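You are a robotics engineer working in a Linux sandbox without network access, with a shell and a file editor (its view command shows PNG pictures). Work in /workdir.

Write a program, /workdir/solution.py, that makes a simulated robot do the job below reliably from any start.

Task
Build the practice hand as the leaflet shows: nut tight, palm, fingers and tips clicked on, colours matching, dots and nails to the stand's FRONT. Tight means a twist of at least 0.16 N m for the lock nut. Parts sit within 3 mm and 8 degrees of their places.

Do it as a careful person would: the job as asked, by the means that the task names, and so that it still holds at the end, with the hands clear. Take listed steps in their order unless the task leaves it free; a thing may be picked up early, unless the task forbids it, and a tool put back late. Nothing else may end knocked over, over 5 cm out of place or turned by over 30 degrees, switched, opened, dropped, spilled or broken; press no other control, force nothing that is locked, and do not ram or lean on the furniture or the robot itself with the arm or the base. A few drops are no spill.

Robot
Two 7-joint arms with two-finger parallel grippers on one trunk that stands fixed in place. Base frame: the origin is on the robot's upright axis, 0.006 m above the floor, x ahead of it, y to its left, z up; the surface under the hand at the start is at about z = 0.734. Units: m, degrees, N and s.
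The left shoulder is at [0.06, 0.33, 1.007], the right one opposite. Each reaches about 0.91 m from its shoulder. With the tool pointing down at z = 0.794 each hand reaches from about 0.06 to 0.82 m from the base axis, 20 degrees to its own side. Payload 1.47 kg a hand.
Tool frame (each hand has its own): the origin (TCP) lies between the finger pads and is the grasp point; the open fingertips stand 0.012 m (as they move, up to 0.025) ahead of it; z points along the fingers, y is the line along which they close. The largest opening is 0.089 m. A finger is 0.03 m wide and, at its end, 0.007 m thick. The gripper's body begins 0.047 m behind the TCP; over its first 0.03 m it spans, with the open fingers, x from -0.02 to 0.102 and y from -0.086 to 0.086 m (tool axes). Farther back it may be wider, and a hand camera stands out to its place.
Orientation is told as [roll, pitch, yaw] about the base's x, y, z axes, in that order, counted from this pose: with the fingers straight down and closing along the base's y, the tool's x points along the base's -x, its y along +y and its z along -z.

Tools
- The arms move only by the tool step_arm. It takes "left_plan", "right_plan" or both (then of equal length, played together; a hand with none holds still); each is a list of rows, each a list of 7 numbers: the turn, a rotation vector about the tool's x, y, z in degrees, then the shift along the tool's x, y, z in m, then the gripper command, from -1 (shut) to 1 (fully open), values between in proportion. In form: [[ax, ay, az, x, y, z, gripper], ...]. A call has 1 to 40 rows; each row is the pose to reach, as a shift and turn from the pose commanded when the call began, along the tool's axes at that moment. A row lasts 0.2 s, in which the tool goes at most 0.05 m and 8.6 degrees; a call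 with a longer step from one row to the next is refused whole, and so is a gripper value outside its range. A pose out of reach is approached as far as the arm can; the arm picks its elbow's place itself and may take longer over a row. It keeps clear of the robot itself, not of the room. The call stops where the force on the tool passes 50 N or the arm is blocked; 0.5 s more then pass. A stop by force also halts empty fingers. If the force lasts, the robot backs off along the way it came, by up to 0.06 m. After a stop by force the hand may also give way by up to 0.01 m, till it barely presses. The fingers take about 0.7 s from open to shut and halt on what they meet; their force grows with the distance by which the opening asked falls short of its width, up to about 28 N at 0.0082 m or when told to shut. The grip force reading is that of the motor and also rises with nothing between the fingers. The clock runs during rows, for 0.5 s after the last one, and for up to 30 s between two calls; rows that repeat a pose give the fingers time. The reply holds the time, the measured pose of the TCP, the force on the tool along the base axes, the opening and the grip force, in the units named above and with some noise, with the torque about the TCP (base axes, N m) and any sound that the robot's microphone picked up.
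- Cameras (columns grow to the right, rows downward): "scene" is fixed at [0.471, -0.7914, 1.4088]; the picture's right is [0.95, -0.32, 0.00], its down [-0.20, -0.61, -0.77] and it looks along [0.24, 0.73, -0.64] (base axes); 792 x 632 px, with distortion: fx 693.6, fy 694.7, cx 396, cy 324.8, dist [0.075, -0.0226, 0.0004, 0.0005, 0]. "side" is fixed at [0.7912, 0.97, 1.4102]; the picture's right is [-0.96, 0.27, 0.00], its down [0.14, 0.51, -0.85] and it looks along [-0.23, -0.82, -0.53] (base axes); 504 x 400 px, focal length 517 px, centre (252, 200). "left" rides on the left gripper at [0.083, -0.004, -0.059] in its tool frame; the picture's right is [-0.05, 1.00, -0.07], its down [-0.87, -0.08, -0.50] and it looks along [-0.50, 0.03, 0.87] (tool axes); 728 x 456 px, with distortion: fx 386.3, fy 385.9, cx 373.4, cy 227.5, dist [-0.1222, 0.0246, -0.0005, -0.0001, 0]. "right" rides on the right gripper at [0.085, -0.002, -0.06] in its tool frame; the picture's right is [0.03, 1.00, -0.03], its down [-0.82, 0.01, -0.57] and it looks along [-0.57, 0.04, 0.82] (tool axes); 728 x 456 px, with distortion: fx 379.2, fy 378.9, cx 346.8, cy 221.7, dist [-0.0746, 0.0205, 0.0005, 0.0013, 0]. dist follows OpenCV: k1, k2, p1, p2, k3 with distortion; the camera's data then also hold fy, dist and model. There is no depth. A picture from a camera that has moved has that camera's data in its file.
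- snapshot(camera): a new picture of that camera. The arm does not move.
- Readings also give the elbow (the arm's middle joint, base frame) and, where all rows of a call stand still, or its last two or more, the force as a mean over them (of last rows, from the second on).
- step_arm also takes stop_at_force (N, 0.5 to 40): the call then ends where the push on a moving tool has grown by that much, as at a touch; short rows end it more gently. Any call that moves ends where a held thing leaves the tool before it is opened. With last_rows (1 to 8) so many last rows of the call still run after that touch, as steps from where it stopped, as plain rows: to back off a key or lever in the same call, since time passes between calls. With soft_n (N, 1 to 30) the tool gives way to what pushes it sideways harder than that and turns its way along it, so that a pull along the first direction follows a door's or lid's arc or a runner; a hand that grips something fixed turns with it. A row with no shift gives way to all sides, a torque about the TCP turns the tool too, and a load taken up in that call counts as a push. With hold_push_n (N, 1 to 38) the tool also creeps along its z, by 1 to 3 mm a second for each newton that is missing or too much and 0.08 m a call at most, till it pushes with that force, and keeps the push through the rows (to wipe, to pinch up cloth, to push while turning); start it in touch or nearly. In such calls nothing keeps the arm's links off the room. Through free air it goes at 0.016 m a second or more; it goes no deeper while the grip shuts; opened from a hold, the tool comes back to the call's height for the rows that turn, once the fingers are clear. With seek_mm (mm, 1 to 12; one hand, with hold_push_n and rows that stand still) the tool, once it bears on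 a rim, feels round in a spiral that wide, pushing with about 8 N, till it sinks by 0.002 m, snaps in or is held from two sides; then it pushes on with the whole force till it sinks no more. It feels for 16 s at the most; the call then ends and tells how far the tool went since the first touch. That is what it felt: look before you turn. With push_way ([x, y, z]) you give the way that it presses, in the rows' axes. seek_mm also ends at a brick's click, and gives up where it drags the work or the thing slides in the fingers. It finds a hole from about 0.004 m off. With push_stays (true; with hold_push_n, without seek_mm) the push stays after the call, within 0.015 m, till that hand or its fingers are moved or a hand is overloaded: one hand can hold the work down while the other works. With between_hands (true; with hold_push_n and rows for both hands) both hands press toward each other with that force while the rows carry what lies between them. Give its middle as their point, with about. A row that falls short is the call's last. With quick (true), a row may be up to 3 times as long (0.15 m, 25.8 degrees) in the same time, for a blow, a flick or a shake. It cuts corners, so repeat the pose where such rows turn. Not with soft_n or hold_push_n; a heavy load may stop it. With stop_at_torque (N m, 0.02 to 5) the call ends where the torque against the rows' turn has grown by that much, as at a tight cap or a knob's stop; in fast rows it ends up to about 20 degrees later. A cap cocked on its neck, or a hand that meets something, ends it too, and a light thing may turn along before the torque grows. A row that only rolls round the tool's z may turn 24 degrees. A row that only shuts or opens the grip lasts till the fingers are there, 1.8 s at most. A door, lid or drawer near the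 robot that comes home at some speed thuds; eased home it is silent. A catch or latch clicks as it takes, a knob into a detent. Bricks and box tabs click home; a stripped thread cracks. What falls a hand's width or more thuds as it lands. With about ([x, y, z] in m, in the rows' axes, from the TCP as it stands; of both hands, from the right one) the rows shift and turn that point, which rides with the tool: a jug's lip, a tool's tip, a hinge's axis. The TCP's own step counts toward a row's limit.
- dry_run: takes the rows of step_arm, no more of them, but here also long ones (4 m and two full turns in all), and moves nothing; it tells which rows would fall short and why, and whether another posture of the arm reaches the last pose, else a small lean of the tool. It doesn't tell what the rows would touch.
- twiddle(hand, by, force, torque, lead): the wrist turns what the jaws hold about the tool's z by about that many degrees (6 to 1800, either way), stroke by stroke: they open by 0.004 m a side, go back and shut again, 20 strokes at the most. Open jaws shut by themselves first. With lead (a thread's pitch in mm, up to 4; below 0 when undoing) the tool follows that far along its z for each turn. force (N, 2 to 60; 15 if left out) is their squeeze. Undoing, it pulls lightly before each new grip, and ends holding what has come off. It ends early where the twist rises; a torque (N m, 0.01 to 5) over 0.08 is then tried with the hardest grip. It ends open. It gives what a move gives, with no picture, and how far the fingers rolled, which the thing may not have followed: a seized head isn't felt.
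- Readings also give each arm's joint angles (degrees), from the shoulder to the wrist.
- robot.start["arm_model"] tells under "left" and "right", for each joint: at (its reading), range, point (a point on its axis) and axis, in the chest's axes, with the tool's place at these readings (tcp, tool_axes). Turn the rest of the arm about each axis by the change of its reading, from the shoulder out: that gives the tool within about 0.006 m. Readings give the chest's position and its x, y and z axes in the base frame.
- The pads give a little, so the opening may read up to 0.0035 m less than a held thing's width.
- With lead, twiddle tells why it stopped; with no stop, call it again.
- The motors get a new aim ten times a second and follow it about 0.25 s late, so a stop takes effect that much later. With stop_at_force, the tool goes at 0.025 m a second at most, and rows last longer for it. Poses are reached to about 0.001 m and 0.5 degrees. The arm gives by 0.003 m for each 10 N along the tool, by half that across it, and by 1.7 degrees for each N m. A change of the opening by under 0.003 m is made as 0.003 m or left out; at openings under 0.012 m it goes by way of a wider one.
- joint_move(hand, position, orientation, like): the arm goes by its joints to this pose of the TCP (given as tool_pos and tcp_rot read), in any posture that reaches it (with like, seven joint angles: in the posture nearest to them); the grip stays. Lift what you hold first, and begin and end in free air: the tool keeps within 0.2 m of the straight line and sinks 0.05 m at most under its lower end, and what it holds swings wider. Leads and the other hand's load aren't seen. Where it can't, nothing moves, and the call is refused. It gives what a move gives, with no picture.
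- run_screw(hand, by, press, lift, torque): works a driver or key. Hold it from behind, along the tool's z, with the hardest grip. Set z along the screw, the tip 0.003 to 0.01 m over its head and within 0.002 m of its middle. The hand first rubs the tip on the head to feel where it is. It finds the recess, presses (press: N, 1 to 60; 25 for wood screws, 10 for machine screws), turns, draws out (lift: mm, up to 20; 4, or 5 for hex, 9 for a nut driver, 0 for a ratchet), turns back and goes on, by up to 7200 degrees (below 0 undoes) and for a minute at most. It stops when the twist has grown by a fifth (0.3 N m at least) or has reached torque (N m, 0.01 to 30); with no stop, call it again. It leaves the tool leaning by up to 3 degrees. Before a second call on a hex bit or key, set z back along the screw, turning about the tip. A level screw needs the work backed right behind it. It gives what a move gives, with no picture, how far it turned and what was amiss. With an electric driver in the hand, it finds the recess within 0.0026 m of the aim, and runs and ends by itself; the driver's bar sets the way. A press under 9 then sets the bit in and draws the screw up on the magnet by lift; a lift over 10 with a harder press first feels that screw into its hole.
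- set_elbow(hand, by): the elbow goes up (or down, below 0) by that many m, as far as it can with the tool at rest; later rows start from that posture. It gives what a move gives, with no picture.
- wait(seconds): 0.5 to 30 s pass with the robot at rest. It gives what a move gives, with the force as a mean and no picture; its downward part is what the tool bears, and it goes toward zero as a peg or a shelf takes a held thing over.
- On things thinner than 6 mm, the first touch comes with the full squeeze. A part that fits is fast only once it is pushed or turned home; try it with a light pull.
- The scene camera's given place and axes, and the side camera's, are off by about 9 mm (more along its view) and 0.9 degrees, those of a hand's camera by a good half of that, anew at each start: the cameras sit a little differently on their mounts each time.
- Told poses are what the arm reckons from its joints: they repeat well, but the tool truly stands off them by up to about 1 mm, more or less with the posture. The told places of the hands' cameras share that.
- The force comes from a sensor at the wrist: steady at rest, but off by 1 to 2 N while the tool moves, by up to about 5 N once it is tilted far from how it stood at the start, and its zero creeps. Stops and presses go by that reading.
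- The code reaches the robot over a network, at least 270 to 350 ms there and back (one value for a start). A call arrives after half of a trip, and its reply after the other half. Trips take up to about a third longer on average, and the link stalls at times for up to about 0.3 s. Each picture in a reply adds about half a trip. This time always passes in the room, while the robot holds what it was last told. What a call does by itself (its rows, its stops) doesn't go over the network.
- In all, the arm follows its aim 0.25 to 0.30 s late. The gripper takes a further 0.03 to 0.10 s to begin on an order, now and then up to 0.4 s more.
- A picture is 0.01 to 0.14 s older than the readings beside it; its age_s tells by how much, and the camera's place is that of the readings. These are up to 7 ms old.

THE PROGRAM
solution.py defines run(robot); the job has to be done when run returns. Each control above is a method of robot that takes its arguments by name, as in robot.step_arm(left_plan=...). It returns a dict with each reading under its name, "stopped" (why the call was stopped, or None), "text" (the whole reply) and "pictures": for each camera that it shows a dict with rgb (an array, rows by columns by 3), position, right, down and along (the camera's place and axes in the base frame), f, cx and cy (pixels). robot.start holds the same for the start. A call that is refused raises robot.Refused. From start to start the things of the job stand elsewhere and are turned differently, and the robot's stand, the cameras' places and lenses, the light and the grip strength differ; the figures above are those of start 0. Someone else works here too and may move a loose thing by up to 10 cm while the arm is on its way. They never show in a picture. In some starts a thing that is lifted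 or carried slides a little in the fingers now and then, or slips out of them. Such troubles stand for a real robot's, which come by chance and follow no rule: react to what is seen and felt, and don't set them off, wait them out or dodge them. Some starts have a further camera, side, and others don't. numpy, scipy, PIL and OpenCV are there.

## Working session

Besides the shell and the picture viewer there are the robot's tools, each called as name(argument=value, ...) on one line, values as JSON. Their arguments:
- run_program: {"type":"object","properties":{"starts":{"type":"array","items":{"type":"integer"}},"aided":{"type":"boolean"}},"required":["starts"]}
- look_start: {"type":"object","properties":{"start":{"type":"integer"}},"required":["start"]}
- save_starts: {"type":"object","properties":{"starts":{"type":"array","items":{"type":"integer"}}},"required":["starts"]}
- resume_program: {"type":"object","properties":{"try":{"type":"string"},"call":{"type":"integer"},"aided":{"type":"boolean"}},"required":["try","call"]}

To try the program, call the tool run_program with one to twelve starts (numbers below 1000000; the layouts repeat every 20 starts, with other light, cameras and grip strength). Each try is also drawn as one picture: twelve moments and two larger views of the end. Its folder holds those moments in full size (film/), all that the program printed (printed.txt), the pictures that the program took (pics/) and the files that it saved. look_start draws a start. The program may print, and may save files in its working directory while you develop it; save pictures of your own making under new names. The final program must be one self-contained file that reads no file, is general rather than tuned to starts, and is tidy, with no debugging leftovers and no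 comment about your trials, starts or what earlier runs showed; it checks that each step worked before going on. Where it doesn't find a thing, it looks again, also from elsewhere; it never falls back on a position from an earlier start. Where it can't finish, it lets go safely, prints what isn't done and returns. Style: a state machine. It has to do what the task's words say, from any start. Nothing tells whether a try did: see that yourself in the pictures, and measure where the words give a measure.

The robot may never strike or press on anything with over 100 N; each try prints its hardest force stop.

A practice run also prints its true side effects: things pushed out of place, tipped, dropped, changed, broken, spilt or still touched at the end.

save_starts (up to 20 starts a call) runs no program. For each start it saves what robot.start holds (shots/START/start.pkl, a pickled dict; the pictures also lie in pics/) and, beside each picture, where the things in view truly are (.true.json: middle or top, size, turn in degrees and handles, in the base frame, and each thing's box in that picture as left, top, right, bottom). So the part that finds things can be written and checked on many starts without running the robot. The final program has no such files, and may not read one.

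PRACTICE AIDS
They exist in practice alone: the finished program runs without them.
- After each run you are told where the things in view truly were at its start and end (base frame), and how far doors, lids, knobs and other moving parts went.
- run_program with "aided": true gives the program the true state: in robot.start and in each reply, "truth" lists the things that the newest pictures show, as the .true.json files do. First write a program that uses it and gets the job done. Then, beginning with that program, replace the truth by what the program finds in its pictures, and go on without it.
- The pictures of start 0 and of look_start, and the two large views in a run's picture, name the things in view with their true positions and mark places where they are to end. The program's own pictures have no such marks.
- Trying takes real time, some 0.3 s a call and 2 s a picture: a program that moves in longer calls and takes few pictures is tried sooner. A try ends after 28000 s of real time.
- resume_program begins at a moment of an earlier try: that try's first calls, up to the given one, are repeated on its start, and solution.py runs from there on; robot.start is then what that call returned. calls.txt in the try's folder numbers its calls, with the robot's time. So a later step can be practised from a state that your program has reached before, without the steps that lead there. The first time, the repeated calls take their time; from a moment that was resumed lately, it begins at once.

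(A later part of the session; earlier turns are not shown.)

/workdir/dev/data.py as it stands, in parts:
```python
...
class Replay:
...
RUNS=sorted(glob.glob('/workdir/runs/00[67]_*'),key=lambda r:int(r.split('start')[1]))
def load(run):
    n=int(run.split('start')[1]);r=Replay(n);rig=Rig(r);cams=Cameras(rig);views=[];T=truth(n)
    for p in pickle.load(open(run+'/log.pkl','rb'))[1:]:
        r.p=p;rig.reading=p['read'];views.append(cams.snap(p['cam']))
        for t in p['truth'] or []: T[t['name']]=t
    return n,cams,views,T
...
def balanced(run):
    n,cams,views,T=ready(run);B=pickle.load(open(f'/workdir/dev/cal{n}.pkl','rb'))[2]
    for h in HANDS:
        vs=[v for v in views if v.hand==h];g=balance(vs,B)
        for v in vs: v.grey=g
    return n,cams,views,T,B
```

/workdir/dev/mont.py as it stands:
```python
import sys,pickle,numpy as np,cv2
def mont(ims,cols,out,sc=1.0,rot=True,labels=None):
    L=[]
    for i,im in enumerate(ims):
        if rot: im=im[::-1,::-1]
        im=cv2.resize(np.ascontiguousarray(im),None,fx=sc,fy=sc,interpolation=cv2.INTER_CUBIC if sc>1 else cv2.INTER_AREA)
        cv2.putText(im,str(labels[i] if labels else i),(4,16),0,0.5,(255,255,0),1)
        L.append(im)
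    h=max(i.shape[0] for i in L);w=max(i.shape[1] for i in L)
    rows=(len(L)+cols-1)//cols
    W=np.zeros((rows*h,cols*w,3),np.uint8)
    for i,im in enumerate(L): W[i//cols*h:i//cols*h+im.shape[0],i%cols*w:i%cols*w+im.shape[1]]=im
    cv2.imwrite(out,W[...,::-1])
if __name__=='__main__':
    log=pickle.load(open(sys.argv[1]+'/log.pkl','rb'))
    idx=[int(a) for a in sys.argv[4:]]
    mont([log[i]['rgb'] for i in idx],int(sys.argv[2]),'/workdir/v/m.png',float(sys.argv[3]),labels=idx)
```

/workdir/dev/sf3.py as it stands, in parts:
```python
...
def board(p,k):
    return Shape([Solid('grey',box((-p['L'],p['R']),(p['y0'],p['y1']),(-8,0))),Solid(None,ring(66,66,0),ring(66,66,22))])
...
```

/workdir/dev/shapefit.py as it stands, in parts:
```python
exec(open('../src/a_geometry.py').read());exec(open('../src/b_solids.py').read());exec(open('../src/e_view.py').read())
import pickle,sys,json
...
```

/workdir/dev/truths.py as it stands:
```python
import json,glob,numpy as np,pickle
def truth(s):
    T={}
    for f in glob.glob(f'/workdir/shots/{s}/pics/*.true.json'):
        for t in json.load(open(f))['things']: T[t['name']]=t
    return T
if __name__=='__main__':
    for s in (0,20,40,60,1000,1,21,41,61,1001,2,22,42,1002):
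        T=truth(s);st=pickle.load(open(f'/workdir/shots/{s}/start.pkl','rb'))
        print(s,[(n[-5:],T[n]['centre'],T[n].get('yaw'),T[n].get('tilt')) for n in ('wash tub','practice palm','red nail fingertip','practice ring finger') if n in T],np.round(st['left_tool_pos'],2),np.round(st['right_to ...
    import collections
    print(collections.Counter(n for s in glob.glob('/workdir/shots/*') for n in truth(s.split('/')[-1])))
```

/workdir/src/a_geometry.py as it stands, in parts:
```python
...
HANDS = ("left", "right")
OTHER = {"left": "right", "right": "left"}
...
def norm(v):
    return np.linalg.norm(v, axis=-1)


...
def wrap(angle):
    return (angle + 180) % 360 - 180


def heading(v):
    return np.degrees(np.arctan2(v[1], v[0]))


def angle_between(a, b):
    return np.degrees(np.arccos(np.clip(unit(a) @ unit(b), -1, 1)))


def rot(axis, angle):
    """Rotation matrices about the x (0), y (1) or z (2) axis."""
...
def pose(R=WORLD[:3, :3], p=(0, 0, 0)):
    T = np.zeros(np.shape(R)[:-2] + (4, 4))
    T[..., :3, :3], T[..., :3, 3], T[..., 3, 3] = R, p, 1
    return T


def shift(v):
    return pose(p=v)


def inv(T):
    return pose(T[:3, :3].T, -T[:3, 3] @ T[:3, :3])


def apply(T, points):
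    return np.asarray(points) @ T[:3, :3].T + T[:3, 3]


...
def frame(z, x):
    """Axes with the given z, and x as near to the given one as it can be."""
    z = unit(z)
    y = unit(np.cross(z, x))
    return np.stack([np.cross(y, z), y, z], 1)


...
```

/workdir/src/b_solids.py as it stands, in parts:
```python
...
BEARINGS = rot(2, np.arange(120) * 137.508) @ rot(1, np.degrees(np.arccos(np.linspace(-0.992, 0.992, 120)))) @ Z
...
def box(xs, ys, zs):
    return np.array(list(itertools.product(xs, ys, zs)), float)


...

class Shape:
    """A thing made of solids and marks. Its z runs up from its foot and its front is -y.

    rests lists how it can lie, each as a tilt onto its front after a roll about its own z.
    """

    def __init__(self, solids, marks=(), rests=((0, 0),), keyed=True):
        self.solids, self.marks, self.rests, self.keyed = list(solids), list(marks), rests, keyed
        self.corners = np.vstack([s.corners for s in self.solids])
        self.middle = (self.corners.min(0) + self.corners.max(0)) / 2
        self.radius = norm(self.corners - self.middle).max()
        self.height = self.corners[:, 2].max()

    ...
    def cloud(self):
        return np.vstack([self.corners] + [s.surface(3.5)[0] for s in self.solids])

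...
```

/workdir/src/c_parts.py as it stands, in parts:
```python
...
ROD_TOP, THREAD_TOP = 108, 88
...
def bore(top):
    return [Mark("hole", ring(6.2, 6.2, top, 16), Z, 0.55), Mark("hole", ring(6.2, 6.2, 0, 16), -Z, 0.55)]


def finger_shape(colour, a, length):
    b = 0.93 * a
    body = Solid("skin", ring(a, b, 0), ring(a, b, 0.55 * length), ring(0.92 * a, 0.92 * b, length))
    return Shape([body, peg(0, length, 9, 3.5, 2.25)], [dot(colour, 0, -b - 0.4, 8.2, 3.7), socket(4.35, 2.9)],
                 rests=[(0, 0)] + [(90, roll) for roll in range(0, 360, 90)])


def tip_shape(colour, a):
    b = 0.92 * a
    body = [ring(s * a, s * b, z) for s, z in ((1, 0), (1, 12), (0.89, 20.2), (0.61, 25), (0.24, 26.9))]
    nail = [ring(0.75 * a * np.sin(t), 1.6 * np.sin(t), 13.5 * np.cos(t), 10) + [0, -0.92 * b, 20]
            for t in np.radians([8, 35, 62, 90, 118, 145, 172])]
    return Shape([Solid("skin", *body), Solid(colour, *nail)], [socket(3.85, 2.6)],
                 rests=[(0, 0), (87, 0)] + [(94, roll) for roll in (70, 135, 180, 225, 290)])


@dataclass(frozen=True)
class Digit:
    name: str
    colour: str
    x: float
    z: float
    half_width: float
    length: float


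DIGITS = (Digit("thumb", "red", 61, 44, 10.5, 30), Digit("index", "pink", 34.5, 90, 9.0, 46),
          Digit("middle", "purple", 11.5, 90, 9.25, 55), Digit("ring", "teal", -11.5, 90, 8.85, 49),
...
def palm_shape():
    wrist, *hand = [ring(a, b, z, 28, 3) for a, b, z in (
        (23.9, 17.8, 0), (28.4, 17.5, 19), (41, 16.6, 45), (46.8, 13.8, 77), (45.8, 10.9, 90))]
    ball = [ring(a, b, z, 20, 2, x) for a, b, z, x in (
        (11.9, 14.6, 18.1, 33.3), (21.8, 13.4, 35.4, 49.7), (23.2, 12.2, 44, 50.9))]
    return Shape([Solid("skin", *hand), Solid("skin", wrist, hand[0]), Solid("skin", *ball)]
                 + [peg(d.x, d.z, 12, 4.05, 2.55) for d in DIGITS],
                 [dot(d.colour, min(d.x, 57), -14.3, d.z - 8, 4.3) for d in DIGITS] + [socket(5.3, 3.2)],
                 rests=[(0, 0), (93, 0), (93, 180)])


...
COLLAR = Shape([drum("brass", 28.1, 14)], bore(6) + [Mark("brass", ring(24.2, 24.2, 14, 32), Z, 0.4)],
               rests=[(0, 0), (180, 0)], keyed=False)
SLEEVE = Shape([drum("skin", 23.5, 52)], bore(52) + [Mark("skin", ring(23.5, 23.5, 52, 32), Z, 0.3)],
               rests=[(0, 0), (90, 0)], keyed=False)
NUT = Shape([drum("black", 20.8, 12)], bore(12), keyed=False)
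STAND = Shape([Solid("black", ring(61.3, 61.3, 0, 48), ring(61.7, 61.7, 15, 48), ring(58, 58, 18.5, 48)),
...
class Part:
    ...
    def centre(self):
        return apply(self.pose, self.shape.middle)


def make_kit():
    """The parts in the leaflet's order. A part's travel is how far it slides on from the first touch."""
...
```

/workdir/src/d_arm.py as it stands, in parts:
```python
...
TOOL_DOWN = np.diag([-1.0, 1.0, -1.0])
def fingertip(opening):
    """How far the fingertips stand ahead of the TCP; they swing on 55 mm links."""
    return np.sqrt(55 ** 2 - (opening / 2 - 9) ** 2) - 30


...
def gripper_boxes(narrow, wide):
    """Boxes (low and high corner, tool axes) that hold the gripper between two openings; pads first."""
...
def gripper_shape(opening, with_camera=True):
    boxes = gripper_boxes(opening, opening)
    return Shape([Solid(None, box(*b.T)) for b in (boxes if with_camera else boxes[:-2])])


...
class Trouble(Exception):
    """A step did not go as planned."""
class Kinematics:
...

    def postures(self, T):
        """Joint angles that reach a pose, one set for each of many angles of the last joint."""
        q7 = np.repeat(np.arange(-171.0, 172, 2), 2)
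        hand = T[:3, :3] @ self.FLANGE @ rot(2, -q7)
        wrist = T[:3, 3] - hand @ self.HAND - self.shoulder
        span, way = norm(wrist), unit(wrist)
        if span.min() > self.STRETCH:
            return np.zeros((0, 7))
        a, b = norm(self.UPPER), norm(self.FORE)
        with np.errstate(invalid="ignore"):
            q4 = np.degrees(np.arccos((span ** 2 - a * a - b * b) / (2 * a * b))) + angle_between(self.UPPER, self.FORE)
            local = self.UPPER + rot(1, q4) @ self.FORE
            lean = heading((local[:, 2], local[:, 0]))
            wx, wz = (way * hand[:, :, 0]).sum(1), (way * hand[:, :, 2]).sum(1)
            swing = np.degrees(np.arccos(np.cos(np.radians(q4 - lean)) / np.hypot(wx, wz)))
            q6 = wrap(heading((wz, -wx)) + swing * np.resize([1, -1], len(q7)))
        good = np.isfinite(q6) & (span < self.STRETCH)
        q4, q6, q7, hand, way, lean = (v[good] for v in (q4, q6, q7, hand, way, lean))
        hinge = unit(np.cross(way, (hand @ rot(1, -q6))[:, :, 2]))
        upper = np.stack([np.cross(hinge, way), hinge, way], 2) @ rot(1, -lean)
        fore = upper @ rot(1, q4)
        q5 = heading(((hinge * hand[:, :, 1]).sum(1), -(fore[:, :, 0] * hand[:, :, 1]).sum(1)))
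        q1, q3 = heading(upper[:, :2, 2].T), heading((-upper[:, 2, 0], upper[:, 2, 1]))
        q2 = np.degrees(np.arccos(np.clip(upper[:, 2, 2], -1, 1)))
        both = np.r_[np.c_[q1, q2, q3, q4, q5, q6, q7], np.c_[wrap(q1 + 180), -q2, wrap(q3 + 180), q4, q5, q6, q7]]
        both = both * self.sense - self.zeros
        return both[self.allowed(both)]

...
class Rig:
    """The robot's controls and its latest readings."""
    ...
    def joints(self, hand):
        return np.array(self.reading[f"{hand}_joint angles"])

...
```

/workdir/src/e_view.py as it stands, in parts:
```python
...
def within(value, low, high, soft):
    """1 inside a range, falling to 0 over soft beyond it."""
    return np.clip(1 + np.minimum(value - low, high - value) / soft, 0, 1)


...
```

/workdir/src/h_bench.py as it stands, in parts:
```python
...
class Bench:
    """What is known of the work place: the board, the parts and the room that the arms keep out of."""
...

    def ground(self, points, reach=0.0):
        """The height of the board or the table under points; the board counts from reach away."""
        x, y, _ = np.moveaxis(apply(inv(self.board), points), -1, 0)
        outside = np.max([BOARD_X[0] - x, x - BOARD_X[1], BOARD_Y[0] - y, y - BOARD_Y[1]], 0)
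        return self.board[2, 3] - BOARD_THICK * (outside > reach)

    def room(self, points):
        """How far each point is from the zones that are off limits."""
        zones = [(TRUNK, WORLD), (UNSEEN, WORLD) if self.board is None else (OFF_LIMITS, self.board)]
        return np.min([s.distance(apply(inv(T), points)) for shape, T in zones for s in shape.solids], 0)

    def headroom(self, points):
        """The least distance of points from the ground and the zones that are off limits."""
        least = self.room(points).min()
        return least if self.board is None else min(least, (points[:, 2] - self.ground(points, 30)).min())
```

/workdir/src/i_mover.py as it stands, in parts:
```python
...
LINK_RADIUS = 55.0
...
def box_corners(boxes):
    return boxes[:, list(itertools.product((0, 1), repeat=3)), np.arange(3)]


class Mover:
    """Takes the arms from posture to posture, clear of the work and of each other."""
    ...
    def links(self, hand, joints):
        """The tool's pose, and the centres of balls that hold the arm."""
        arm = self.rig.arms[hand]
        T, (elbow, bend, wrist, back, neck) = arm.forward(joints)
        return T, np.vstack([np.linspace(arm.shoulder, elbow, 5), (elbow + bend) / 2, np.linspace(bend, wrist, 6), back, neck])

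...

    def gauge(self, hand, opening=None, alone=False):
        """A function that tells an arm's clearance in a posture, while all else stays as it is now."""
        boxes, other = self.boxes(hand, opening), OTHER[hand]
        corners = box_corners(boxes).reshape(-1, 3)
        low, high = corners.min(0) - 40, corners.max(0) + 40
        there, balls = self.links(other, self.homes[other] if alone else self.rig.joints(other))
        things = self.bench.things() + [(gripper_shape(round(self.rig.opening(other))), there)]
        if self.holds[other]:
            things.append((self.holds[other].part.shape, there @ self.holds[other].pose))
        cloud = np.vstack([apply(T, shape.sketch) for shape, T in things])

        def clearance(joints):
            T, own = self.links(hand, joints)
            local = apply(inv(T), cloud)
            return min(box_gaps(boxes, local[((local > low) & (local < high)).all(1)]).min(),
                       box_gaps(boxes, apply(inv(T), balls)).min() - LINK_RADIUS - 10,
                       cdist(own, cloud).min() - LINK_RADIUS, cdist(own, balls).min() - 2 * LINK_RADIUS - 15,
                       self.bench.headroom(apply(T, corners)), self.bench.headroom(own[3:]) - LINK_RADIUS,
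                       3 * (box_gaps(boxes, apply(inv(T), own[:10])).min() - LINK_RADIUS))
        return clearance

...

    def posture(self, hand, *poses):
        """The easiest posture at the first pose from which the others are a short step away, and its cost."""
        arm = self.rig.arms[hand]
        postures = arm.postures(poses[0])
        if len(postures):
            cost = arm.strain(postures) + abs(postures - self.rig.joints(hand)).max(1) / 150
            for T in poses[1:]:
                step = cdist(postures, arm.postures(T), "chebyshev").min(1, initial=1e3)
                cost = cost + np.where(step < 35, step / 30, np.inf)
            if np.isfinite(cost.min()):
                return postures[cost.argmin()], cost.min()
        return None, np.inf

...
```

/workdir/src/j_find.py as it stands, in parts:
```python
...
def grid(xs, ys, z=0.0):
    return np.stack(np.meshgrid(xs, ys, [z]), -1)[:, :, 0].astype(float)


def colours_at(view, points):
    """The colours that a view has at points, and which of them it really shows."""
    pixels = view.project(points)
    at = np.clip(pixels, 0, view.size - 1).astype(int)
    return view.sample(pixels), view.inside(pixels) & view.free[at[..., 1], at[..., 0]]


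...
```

```bash
cd /workdir && python - <<'E'
import re
def sub(f,a,b,n=1):
    s=open(f).read(); assert a in s,(f,a); open(f,'w').write(s.replace(a,b,n))
f='src/b_solids.py'
sub(f,'''class Shape:
    """A thing''','''@dataclass
class Handle:
    """Where a thing may be gripped: points that the pads should cover, how many will do, and the tool's angles."""
    points: np.ndarray
    enough: int
    rolls: range
    tilts: range


class Shape:
    """A thing''')
sub(f,'''rests=((0, 0),), keyed=True):
        self.solids, self.marks, self.rests, self.keyed = list(solids), list(marks), rests, keyed''','''rests=((0, 0),), handles=(), keyed=True):
        self.solids, self.marks = list(solids), list(marks)
        self.rests, self.handles, self.keyed = rests, handles, keyed''')
f='src/c_parts.py'
sub(f,'''def finger_shape(''','''def shaft(low, high, enough, step=10):
    return Handle(box((0,), (0,), np.arange(low, high + 1)), enough, range(0, 360, step), range(-90, 91, step // 2))


def finger_shape(''')
sub(f,'''for roll in range(0, 360, 90)])''','''for roll in range(0, 360, 90)], handles=[shaft(11, length - 1, 19)])''')
sub(f,'''(70, 135, 180, 225, 290)])''','''(70, 135, 180, 225, 290)], handles=[shaft(2, 22, 19)])''')
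sub(f,'''rests=[(0, 0), (93, 0), (93, 180)])''','''rests=[(0, 0), (93, 0), (93, 180)],
                 handles=[Handle(box((-8, 0, 8), (0,), range(34, 71, 4)), 18, range(0, 360, 180), range(-90, 91, 10)),
                          Handle(box((0,), range(-9, 10, 3), (9, 13, 17)), 14, range(90, 360, 180), range(-90, 91, 180))])''')
sub(f,'''rests=[(0, 0), (180, 0)], keyed''','''rests=[(0, 0), (180, 0)], handles=[shaft(1, 13, 10, 20)], keyed''')
sub(f,'''rests=[(0, 0), (90, 0)], keyed''','''rests=[(0, 0), (90, 0)], handles=[shaft(10, 51, 22, 20)], keyed''')
sub(f,'''bore(12), keyed''','''bore(12), handles=[shaft(1, 11, 8, 20)], keyed''')
f='src/i_mover.py'
sub(f,'''    def gauge(self, hand, opening=None, alone=False):
        """A function that tells an arm's clearance in a posture, while all else stays as it is now."""''','''    def gauge(self, hand, opening=None, beside=None):
        """A function that tells an arm's clearance in a posture, beside the other arm as it stands or is given."""''')
sub(f,"self.homes[other] if alone else self.rig.joints(other)","self.rig.joints(other) if beside is None else beside")
sub(f,"def posture(self, hand, *poses):","def posture(self, hand, *poses, near=None):")
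sub(f,"abs(postures - self.rig.joints(hand)).max(1) / 150","abs(postures - (self.rig.joints(hand) if near is None else near)).max(1) / 150")
f='src/h_bench.py'
sub(f,'''    def ground(self''','''    def seat(self, part):
        return (self.seat(part.parent) if part.parent else self.board) @ part.seat

    def summit(self):
        """The height of the highest point of what is built so far."""
        return max([self.board[2, 3] + ROD_TOP] + [p.pose[2, 3] + p.shape.height for p in self.parts if p.fitted])

    def ground(self''')
f='src/d_arm.py'
sub(f,'''    def postures(self, T):''','''    def stretch(self, T):
        """The least distance from the shoulder at which the wrist can be for a pose."""
        x, y, z = (self.shoulder - T[:3, 3]) @ T[:3, :3]
        return np.hypot(np.hypot(x, y) + self.HAND[0], z + self.HAND[2])

    def postures(self, T):''')
sub(f,'''        q7 = np.repeat(np.arange(-171.0, 172, 2), 2)
''','''        if self.stretch(T) > self.STRETCH:
            return np.zeros((0, 7))
        q7 = np.repeat(np.arange(-171.0, 172, 2), 2)
''')
sub(f,'''        if span.min() > self.STRETCH:
            return np.zeros((0, 7))
''','')
E
cat > dev/ed.py <<'E'
def sub(f,a,b,n=1):
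    f='/workdir/'+f;s=open(f).read(); assert a in s,(f,a); open(f,'w').write(s.replace(a,b,n))
E
cat > src/l_grasp.py <<'E'
# ---------------------------------------------------------------- grasps

SIDEWAYS, DEPTHS = np.arange(-32, 33, 2.0), np.arange(-20, 37, 1.0)
MARGIN, PAD_CORNER = 1.8, 3.85
PICK_SPARE, RELEASE_SPARE = 12, 6
FIRM, LIGHT = 0.55, 0.25


class Approach:
    """One way in which the jaws can come at a handle; how deep and how far sideways they go is still open."""

    def __init__(self, shape, handle, roll, tilt):
        self.handle, R = handle, rot(2, roll) @ rot(1, tilt) @ TOOL_DOWN
        span = shape.cloud[shape.cloud[:, 2] <= handle.points[:, 2].max()] @ R[:, 1]
        self.width = np.ptp(span)
        self.base = pose(R, handle.points.mean(0) + R @ [0, (span.max() + span.min()) / 2, -fingertip(self.width)])
        self.askew = shape.keyed * abs(np.sin(np.radians(2 * roll)))

    @cached_property
    def cover(self):
        """How well the pads cover the handle, for each of the SIDEWAYS and DEPTHS."""
        x, _, z = ((self.handle.points - self.handle.points.mean(0)) @ self.base[:3, :3]).T
        covered = within(SIDEWAYS[:, None] - x, -13, 13, 2) @ within(DEPTHS - z[:, None], 3, 34, 2)
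        return np.minimum(covered / self.handle.enough, 1) - 0.002 * np.hypot(SIDEWAYS[:, None], DEPTHS - 12)


@lru_cache(maxsize=2)
def approaches(shape):
    return [Approach(shape, h, roll, tilt) for h in shape.handles for roll in h.rolls for tilt in h.tilts]


@dataclass
class Grasp:
    """The tool's pose in a part's axes, the part's width between the jaws, and how far back they are clear of it."""
    pose: np.ndarray
    width: float
    back: float
    merit: float


class Site:
    """A part in one pose, with what stands around it. The part comes or goes from rise above."""

    def __init__(self, bench, part, T, spare, rise=40.0, things=None):
        self.pose, self.spare, self.rise, self.shape = T, spare, rise, part.shape
        floor = grid(*[np.arange(-54, 55, 3)] * 2).reshape(-1, 3) + apply(T, part.shape.middle)
        floor[:, 2] = bench.ground(floor)
        self.levels = floor[:, 2].min(), bench.board[2, 3]
        things = bench.things([part]) if things is None else things
        around = apply(inv(T), np.vstack([apply(P, s.cloud) for s, P in things] + [floor[floor[:, 2] > self.levels[0]]]))
        self.around, self.known = around[norm(around) < 230], {}

    def ground_depths(self, approach, boxes):
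        T = self.pose @ approach.base
        heights = apply(T, box_corners(boxes))[..., 2].min(1)
        heights[:2] += PAD_CORNER * (abs(T[2, 0]) + abs(T[2, 2]) - np.hypot(T[2, 0], T[2, 2]))
        gap = min(heights[:6].min() - self.levels[0], heights[6:].min() - self.levels[1] - 3) - MARGIN
        return (gap + SIDEWAYS * T[2, 0]) / max(-T[2, 2], 0.01)

    def depths(self, approach):
        """How deep the jaws can come in freely, for each of the SIDEWAYS."""
        if approach not in self.known:
            boxes = gripper_boxes(round(approach.width), round(approach.width + self.spare))
            limit = self.ground_depths(approach, boxes)
            if limit.max() > DEPTHS[0]:
                own, around = (apply(inv(approach.base), points) for points in (self.shape.cloud, self.around))
                own[:, 1] = np.maximum(abs(own[:, 1]) - MARGIN - 0.3, 0)
                x, y, z = np.r_[own, around].T.copy()
                for low, high in boxes + [[-MARGIN], [MARGIN]]:
                    near = (y > low[1]) & (y < high[1]) & (x > low[0] - 32) & (x < high[0] + 32) & (z < high[2] + 40)
                    off = x[near, None] - SIDEWAYS
                    first = np.where((off > low[0]) & (off < high[0]), z[near, None], 1e3).min(0, initial=1e3)
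                    limit = np.minimum(limit, first - high[2])
            self.known[approach] = limit
        return self.known[approach]

    def poses(self, grasp):
        """The tool's poses before the part, at it, and with the part raised."""
        T = self.pose @ grasp.pose
        return [T @ shift(-grasp.back * Z), T, shift(self.rise * Z) @ T]


def best_grasp(approach, sites, least):
    """The best grasp of an approach that is free at all the sites and covers enough, or None."""
    limit = np.inf
    for site in sites:
        limit = np.minimum(limit, site.depths(approach))
        free = (DEPTHS <= limit[:, None]) & (approach.cover > least)
        if not free.any():
            return None
    slack = np.clip(ndimage.minimum_filter1d(limit, 3)[:, None] - DEPTHS, -2, 3)
    merit = np.where(free, approach.cover + 0.02 * slack, -1)
    i, j = np.unravel_index(merit.argmax(), merit.shape)
    G = approach.base @ shift([SIDEWAYS[i], 0, DEPTHS[j]])
    inside = fingertip(approach.width) - apply(inv(G), sites[0].shape.corners)[:, 2].min()
    slant = abs((sites[0].pose @ G)[2, 1])
    return Grasp(G, approach.width, inside + 18, merit[i, j] - 0.12 * approach.askew - 0.4 * slant)


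E
cat > src/m_planner.py <<'E'
# ---------------------------------------------------------------- planning how a part gets to its seat

@dataclass
class Move:
    """One hand takes a part, starting from a posture, and brings it to a goal."""
    hand: str
    grasp: Grasp
    posture: np.ndarray
    goal: Site
    cost: float


@dataclass
class Plan:
    """The next move, which ends on the seat, on the board, or where the other hand takes the part over."""
    move: Move
    seats: bool = False
    takeover: Move = None
    meeting: np.ndarray = None


class Planner:
    """Plans for one part where it now lies. With whim, it also chooses what is not quite the best."""

    def __init__(self, mover, part, whim=0.0):
        self.mover, self.bench, self.arms, self.part = mover, mover.bench, mover.rig.arms, part
        self.whim, self.dice, self.gauges = whim, np.random.default_rng(), {}
        self.here = Site(self.bench, part, part.pose, PICK_SPARE)
        seat = self.bench.seat(part)
        self.seats = [Site(self.bench, part, seat @ pose(rot(2, yaw)), RELEASE_SPARE, self.bench.summit() + 16 - seat[2, 3])
                      for yaw in ([0] if part.shape.keyed else range(0, 360, 40))]

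    def reach(self, hand, poses, opening, near, beside=None):
        """The posture at the first of some poses and its cost, if the arm is free all along them."""
        posture, cost = self.mover.posture(hand, *poses, near=near)
        if posture is None:
            return None, np.inf
        beside = self.mover.homes[OTHER[hand]] if beside is None else beside
        key = hand, round(opening), tuple(beside)
        if key not in self.gauges:
            self.gauges[key] = self.mover.gauge(hand, opening, beside)
        balls = self.mover.links(hand, posture)[1][8:] + poses[1][:3, 3] - poses[0][:3, 3]
        corners = apply(poses[1], box_corners(gripper_boxes(round(opening), round(opening))).reshape(-1, 3))
        if min(self.bench.room(corners).min(), self.bench.headroom(balls) - LINK_RADIUS, self.gauges[key](posture)) < 2:
            return None, np.inf
        return posture, cost + max(max(self.arms[hand].stretch(T) for T in poses) - 600, 0) / 25

    def grasps(self, sites, least, hands=HANDS, reached=slice(None)):
        """The hands and grasps that may suit the sites, the most promising first, each with a rough cost."""
        options = []
        for approach in approaches(self.part.shape):
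            tools = [site.pose @ approach.base for site in sites[reached]]
            if max(T[2, 2] for T in tools) > 0.05:
                continue
            stretch = {hand: max(self.arms[hand].stretch(T) for T in tools) for hand in hands}
            grasp = min(stretch.values()) < 655 and best_grasp(approach, sites, least)
            if grasp:
                grasp.merit += self.whim * self.dice.normal()
                options += [(max(stretch[hand] - 560, 0) / 40 - 5 * grasp.merit, hand, grasp)
                            for hand in hands if stretch[hand] < 655]
        return [option[1:] for option in sorted(options, key=lambda option: option[0])]

    def moves(self, source, goal, least, first):
        """Possible moves from one site to another. The site named first is the one that is asked about most often."""
        for hand, grasp in self.grasps([first, source, goal], least):
            posture, cost = self.reach(hand, source.poses(grasp), grasp.width + PICK_SPARE, self.mover.homes[hand])
            if posture is not None:
                cost += self.reach(hand, goal.poses(grasp)[::-1], grasp.width, posture)[1]
                if np.isfinite(cost):
                    yield Move(hand, grasp, posture, goal, cost - 5 * grasp.merit)

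    def best_move(self, source, goals, least):
        found = [move for goal in goals for move in itertools.islice(
            self.moves(source, goal, least, source if source is self.here else goal), 5)]
        return min(found, key=lambda move: move.cost, default=None)

    def stages(self):
        """For a few free spots on the board, the part standing there at each of several turns."""
        spots = grid(np.arange(-260, 261, 20), np.arange(-90, 60, 20)).reshape(-1, 3)
        taken = apply(inv(self.bench.board), np.vstack([apply(T, s.sketch) for s, T in self.bench.things([self.part])]))
        merit = (np.minimum(cdist(spots[:, :2], taken[:, :2]).min(1), 85)
                 - 0.1 * norm(apply(self.bench.board, spots)[:, :2] - [540, 60]) + 60 * self.whim * self.dice.random(len(spots)))
        for _ in range(3):
            spot = spots[merit.argmax()]
            merit[norm(spots - spot) < 90] = -np.inf
            yield [Site(self.bench, self.part, self.bench.board @ pose(rot(2, yaw), spot), PICK_SPARE)
                   for yaw in range(0, 360, 20)]

    def by_standing(self):
        """A plan that stands the part on the board, turned so that it can be seated from there, or nearly so."""
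        best, least = None, np.inf
        upright = self.part.pose[2, 2] > 0.99
        for sites in self.stages():
            onward = [self.best_move(site, self.seats[:1], FIRM) for site in sites]
            onward = np.array([move.cost if move else np.inf for move in onward])
            for k, site in enumerate(sites):
                move = self.best_move(self.here, [site], LIGHT)
                turns = abs(wrap(20 * (np.arange(len(sites)) - k)))
                cost = move.cost + (onward + (turns > 0) * (6 + 20 * upright) + turns / 20).min() if move else np.inf
                if cost < least:
                    best, least = Plan(move), cost
            if least < 4:
                break
        return best

    def meeting(self, giver, given, taken):
        """The postures in which one hand offers the part and the other waits before it, and their cost."""
        taker, options = OTHER[giver], []
        for x, way, roll in itertools.product((-130, 130), BEARINGS[::3], range(0, 360, 45)):
            R = frame(way, X) @ rot(2, roll)
            T = pose(R, apply(self.bench.board, [x, -50, 150]) - R @ self.part.shape.middle)
            offer, take = T @ given.pose, T @ taken.pose
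            stretches = np.array([self.arms[giver].stretch(offer), self.arms[taker].stretch(take)])
            if max(offer[2, 2], take[2, 2]) < 0.1 and stretches.max() < 610:
                options.append((abs(stretches - 450).max(), offer, take))
        for _, offer, take in sorted(options, key=lambda option: option[0]):
            first, cost = self.reach(giver, [offer, offer @ shift(-given.back * Z)], given.width, self.mover.homes[giver])
            if first is not None:
                second, more = self.reach(taker, [take @ shift(-taken.back * Z), take], taken.width + 2 * PICK_SPARE,
                                          self.mover.homes[taker], first)
                if second is not None:
                    yield first, second, cost + more

    def by_handing_over(self):
        """A plan in which one hand picks the part up and the other takes it from there to the seat."""
        plans = []
        for giver, given in self.grasps([self.here], FIRM)[:12]:
            posture, cost = self.reach(giver, self.here.poses(given), given.width + PICK_SPARE, self.mover.homes[giver])
            if posture is None:
                continue
            taker, gripper = OTHER[giver], gripper_shape(round(given.width + RELEASE_SPARE))
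            aloft = Site(self.bench, self.part, shift(1e3 * Z) @ self.here.pose, 2 * PICK_SPARE,
                         things=[(gripper, given.pose @ shift(step)) for step in (4 * X, -4 * X, -30 * Z)])
            onward = ((seat, taken, self.reach(taker, seat.poses(taken)[::-1], taken.width, self.mover.homes[taker])[1])
                      for seat in self.seats for _, taken in self.grasps([seat, aloft], FIRM, [taker], slice(1)))
            for seat, taken, more in itertools.islice((o for o in onward if np.isfinite(o[2])), 4):
                for first, second, effort in itertools.islice(self.meeting(giver, given, taken), 4):
                    total = cost + more + effort + abs(first - posture).max() / 150 - 5 * (given.merit + taken.merit)
                    plans.append(Plan(Move(giver, given, posture, aloft, total), False, Move(taker, taken, second, seat, 0), first))
        return min(plans, key=lambda plan: plan.move.cost, default=None)

    def plan(self):
        move = self.best_move(self.here, self.seats, FIRM)
        plan = Plan(move, seats=True) if move else self.by_standing() or self.by_handing_over()
        if plan is None:
            raise Trouble(f"no way to grip the {self.part.name}")
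        return plan


E
cat > dev/p1.py <<'E'
from data import *
def desc(m,T):
    G=m.grasp.pose;W=T@G
    return f"{m.hand[0]} m{m.grasp.merit:.2f} th{angle_between(G[:3,2],-Z)*np.sign(G[2,0]+1e-9):.0f} ph{wrap(heading(G[:3,1])-90):.0f} c{m.cost:.1f}"
for run in RUNS:
    n=int(run.split('start')[1])
    if len(sys.argv)>1 and str(n) not in sys.argv[1:]: continue
    kit=make_kit();rig=Rig(Replay(n));bench=Bench(kit);bench.board=pickle.load(open(f'cal{n}.pkl','rb'))[2];mover=Mover(rig,bench)
    rig.reading=dict(rig.reading)
    for h in HANDS: rig.reading[h+'_joint angles']=mover.homes[h]
    for p,T in zip(kit,pickle.load(open(f'found{n}.pkl','rb'))): p.pose=T
    print('==',n,bench.board[:3,3].round())
    for p in kit:
        s=''
        if p.pose is not None:
          s=f'{p.name} {p.centre[:2].round()} t{angle_between(p.pose[:3,2],Z):.0f}:'
          for k in range(4):
            t=time.time()
            try: plan=Planner(mover,p).plan()
            except Trouble as e: s+=' FAIL';break
            s+=f' [{desc(plan.move,p.pose)} {time.time()-t:.0f}s]'
            if plan.takeover: s+=' HO '+desc(plan.takeover,p.pose)
            if plan.seats or plan.takeover: break
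            p.pose=plan.move.goal.pose
          print(s,flush=True)
        p.pose=bench.seat(p);p.fitted=True
E
cd dev; export OMP_NUM_THREADS=1; (timeout 550 python p1.py 20 > a.txt 2>&1 &  timeout 550 python p1.py 2 > b.txt 2>&1; wait); cat a.txt b.txt
```

```text
== 20 [695.  16. 741.]
collar [560. 197.] t10: [l m0.69 th-40 ph-160 c-0.1 1s]
sleeve [ 512. -295.] t6: [r m1.05 th-30 ph-60 c-2.9 1s]
nut [652. 279.] t2: [l m0.78 th20 ph-180 c-2.0 1s]
palm [ 743. -162.] t0: [r m0.98 th30 ph0 c-2.3 0s]
thumb finger [787. 273.] t89: [l m0.74 th75 ph170 c-2.2 13s] HO r m1.06 th-85 ph-180 c0.0
index finger [758. 342.] t0: [l m1.06 th15 ph90 c-2.9 12s] [l m1.05 th30 ph-90 c-2.8 1s]
middle finger [755. 121.] t0: [l m1.06 th50 ph90 c-2.3 8s] [l m1.00 th60 ph-170 c-2.2 1s]
ring finger [754. 287.] t0: [l m1.06 th15 ph0 c-3.1 9s] [l m1.00 th55 ph-170 c-2.3 1s]
little finger [745. 204.] t90: FAIL
thumb tip [ 669. -255.] t87: [r m0.32 th70 ph90 c1.7 5s] [r m0.75 th35 ph0 c-0.2 1s]
index tip [ 570. -178.] t86: [r m1.02 th90 ph90 c-4.3 15s] HO l m0.75 th-40 ph20 c0.0
middle tip [ 560. -104.] t89: [r m0.31 th-25 ph-90 c1.7 5s] [r m0.79 th35 ph-10 c-0.9 1s]
ring tip [ 699. -318.] t87: FAIL
little tip [ 710. -443.] t94: [r m0.84 th-90 ph140 c-2.3 11s] HO l m0.88 th-90 ph10 c0.0
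== 2 [674. 192. 747.]
collar [624. 361.] t1: [l m0.60 th50 ph-160 c-0.3 1s]
sleeve [826.  25.] t0: [l m0.78 th30 ph-180 c0.6 0s]
nut [582. 464.] t1: [l m0.93 th0 ph120 c-3.0 1s]
palm [750.  25.] t0: [l m1.02 th60 ph-180 c-2.3 0s]
thumb finger [787. 393.] t88: FAIL
index finger [678. 539.] t90: [l m0.29 th85 ph90 c4.2 9s] [l m1.06 th-35 ph0 c-3.0 1s]
middle finger [706. 320.] t0: [l m1.05 th40 ph-180 c-2.3 1s]
ring finger [684. 484.] t0: [l m1.05 th-5 ph0 c-1.7 1s]
little finger [687. 362.] t0: [l m1.05 th20 ph-180 c-3.1 1s]
thumb tip [694.  17.] t90: [r m0.83 th90 ph110 c-2.1 14s] HO l m0.80 th-90 ph140 c0.0
index tip [ 695. -128.] t87: [r m1.04 th85 ph90 c-4.6 22s] HO l m0.84 th55 ph-180 c0.0
middle tip [558. 107.] t91: [r m1.04 th-90 ph-90 c-4.6 20s] HO l m0.85 th-60 ph0 c0.0
ring tip [661. -50.] t85: [l m0.43 th-25 ph-90 c1.3 3s] [l m0.78 th65 ph170 c0.4 0s]
little tip [655.  20.] t91: FAIL
```

```bash
cd /workdir/dev && cat > t9.py <<'E'
from data import *
ims=[]
for run in RUNS[::2]:
    n,cams,views,T,B=balanced(run)
    pl=apply(B,grid(np.arange(-500,600,2),np.arange(330,-300,-2),-8))
    tot=0;cnt=1e-6
    for v in views:
        c,s=colours_at(v,pl);w=s*(300/norm(pl-v.pose[:3,3]))**8;tot=tot+c*w[...,None];cnt=cnt+w
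    im=np.clip(tot/cnt[...,None]*125,0,255).astype(np.uint8)
    for y in (-170,-190,200): im[(330-y)//2,::4]=(255,0,0)
    ims.append(im)
mont(ims,3,'/workdir/v/m.png',rot=False)
E
python t9.py
```

```text
(no output)
```

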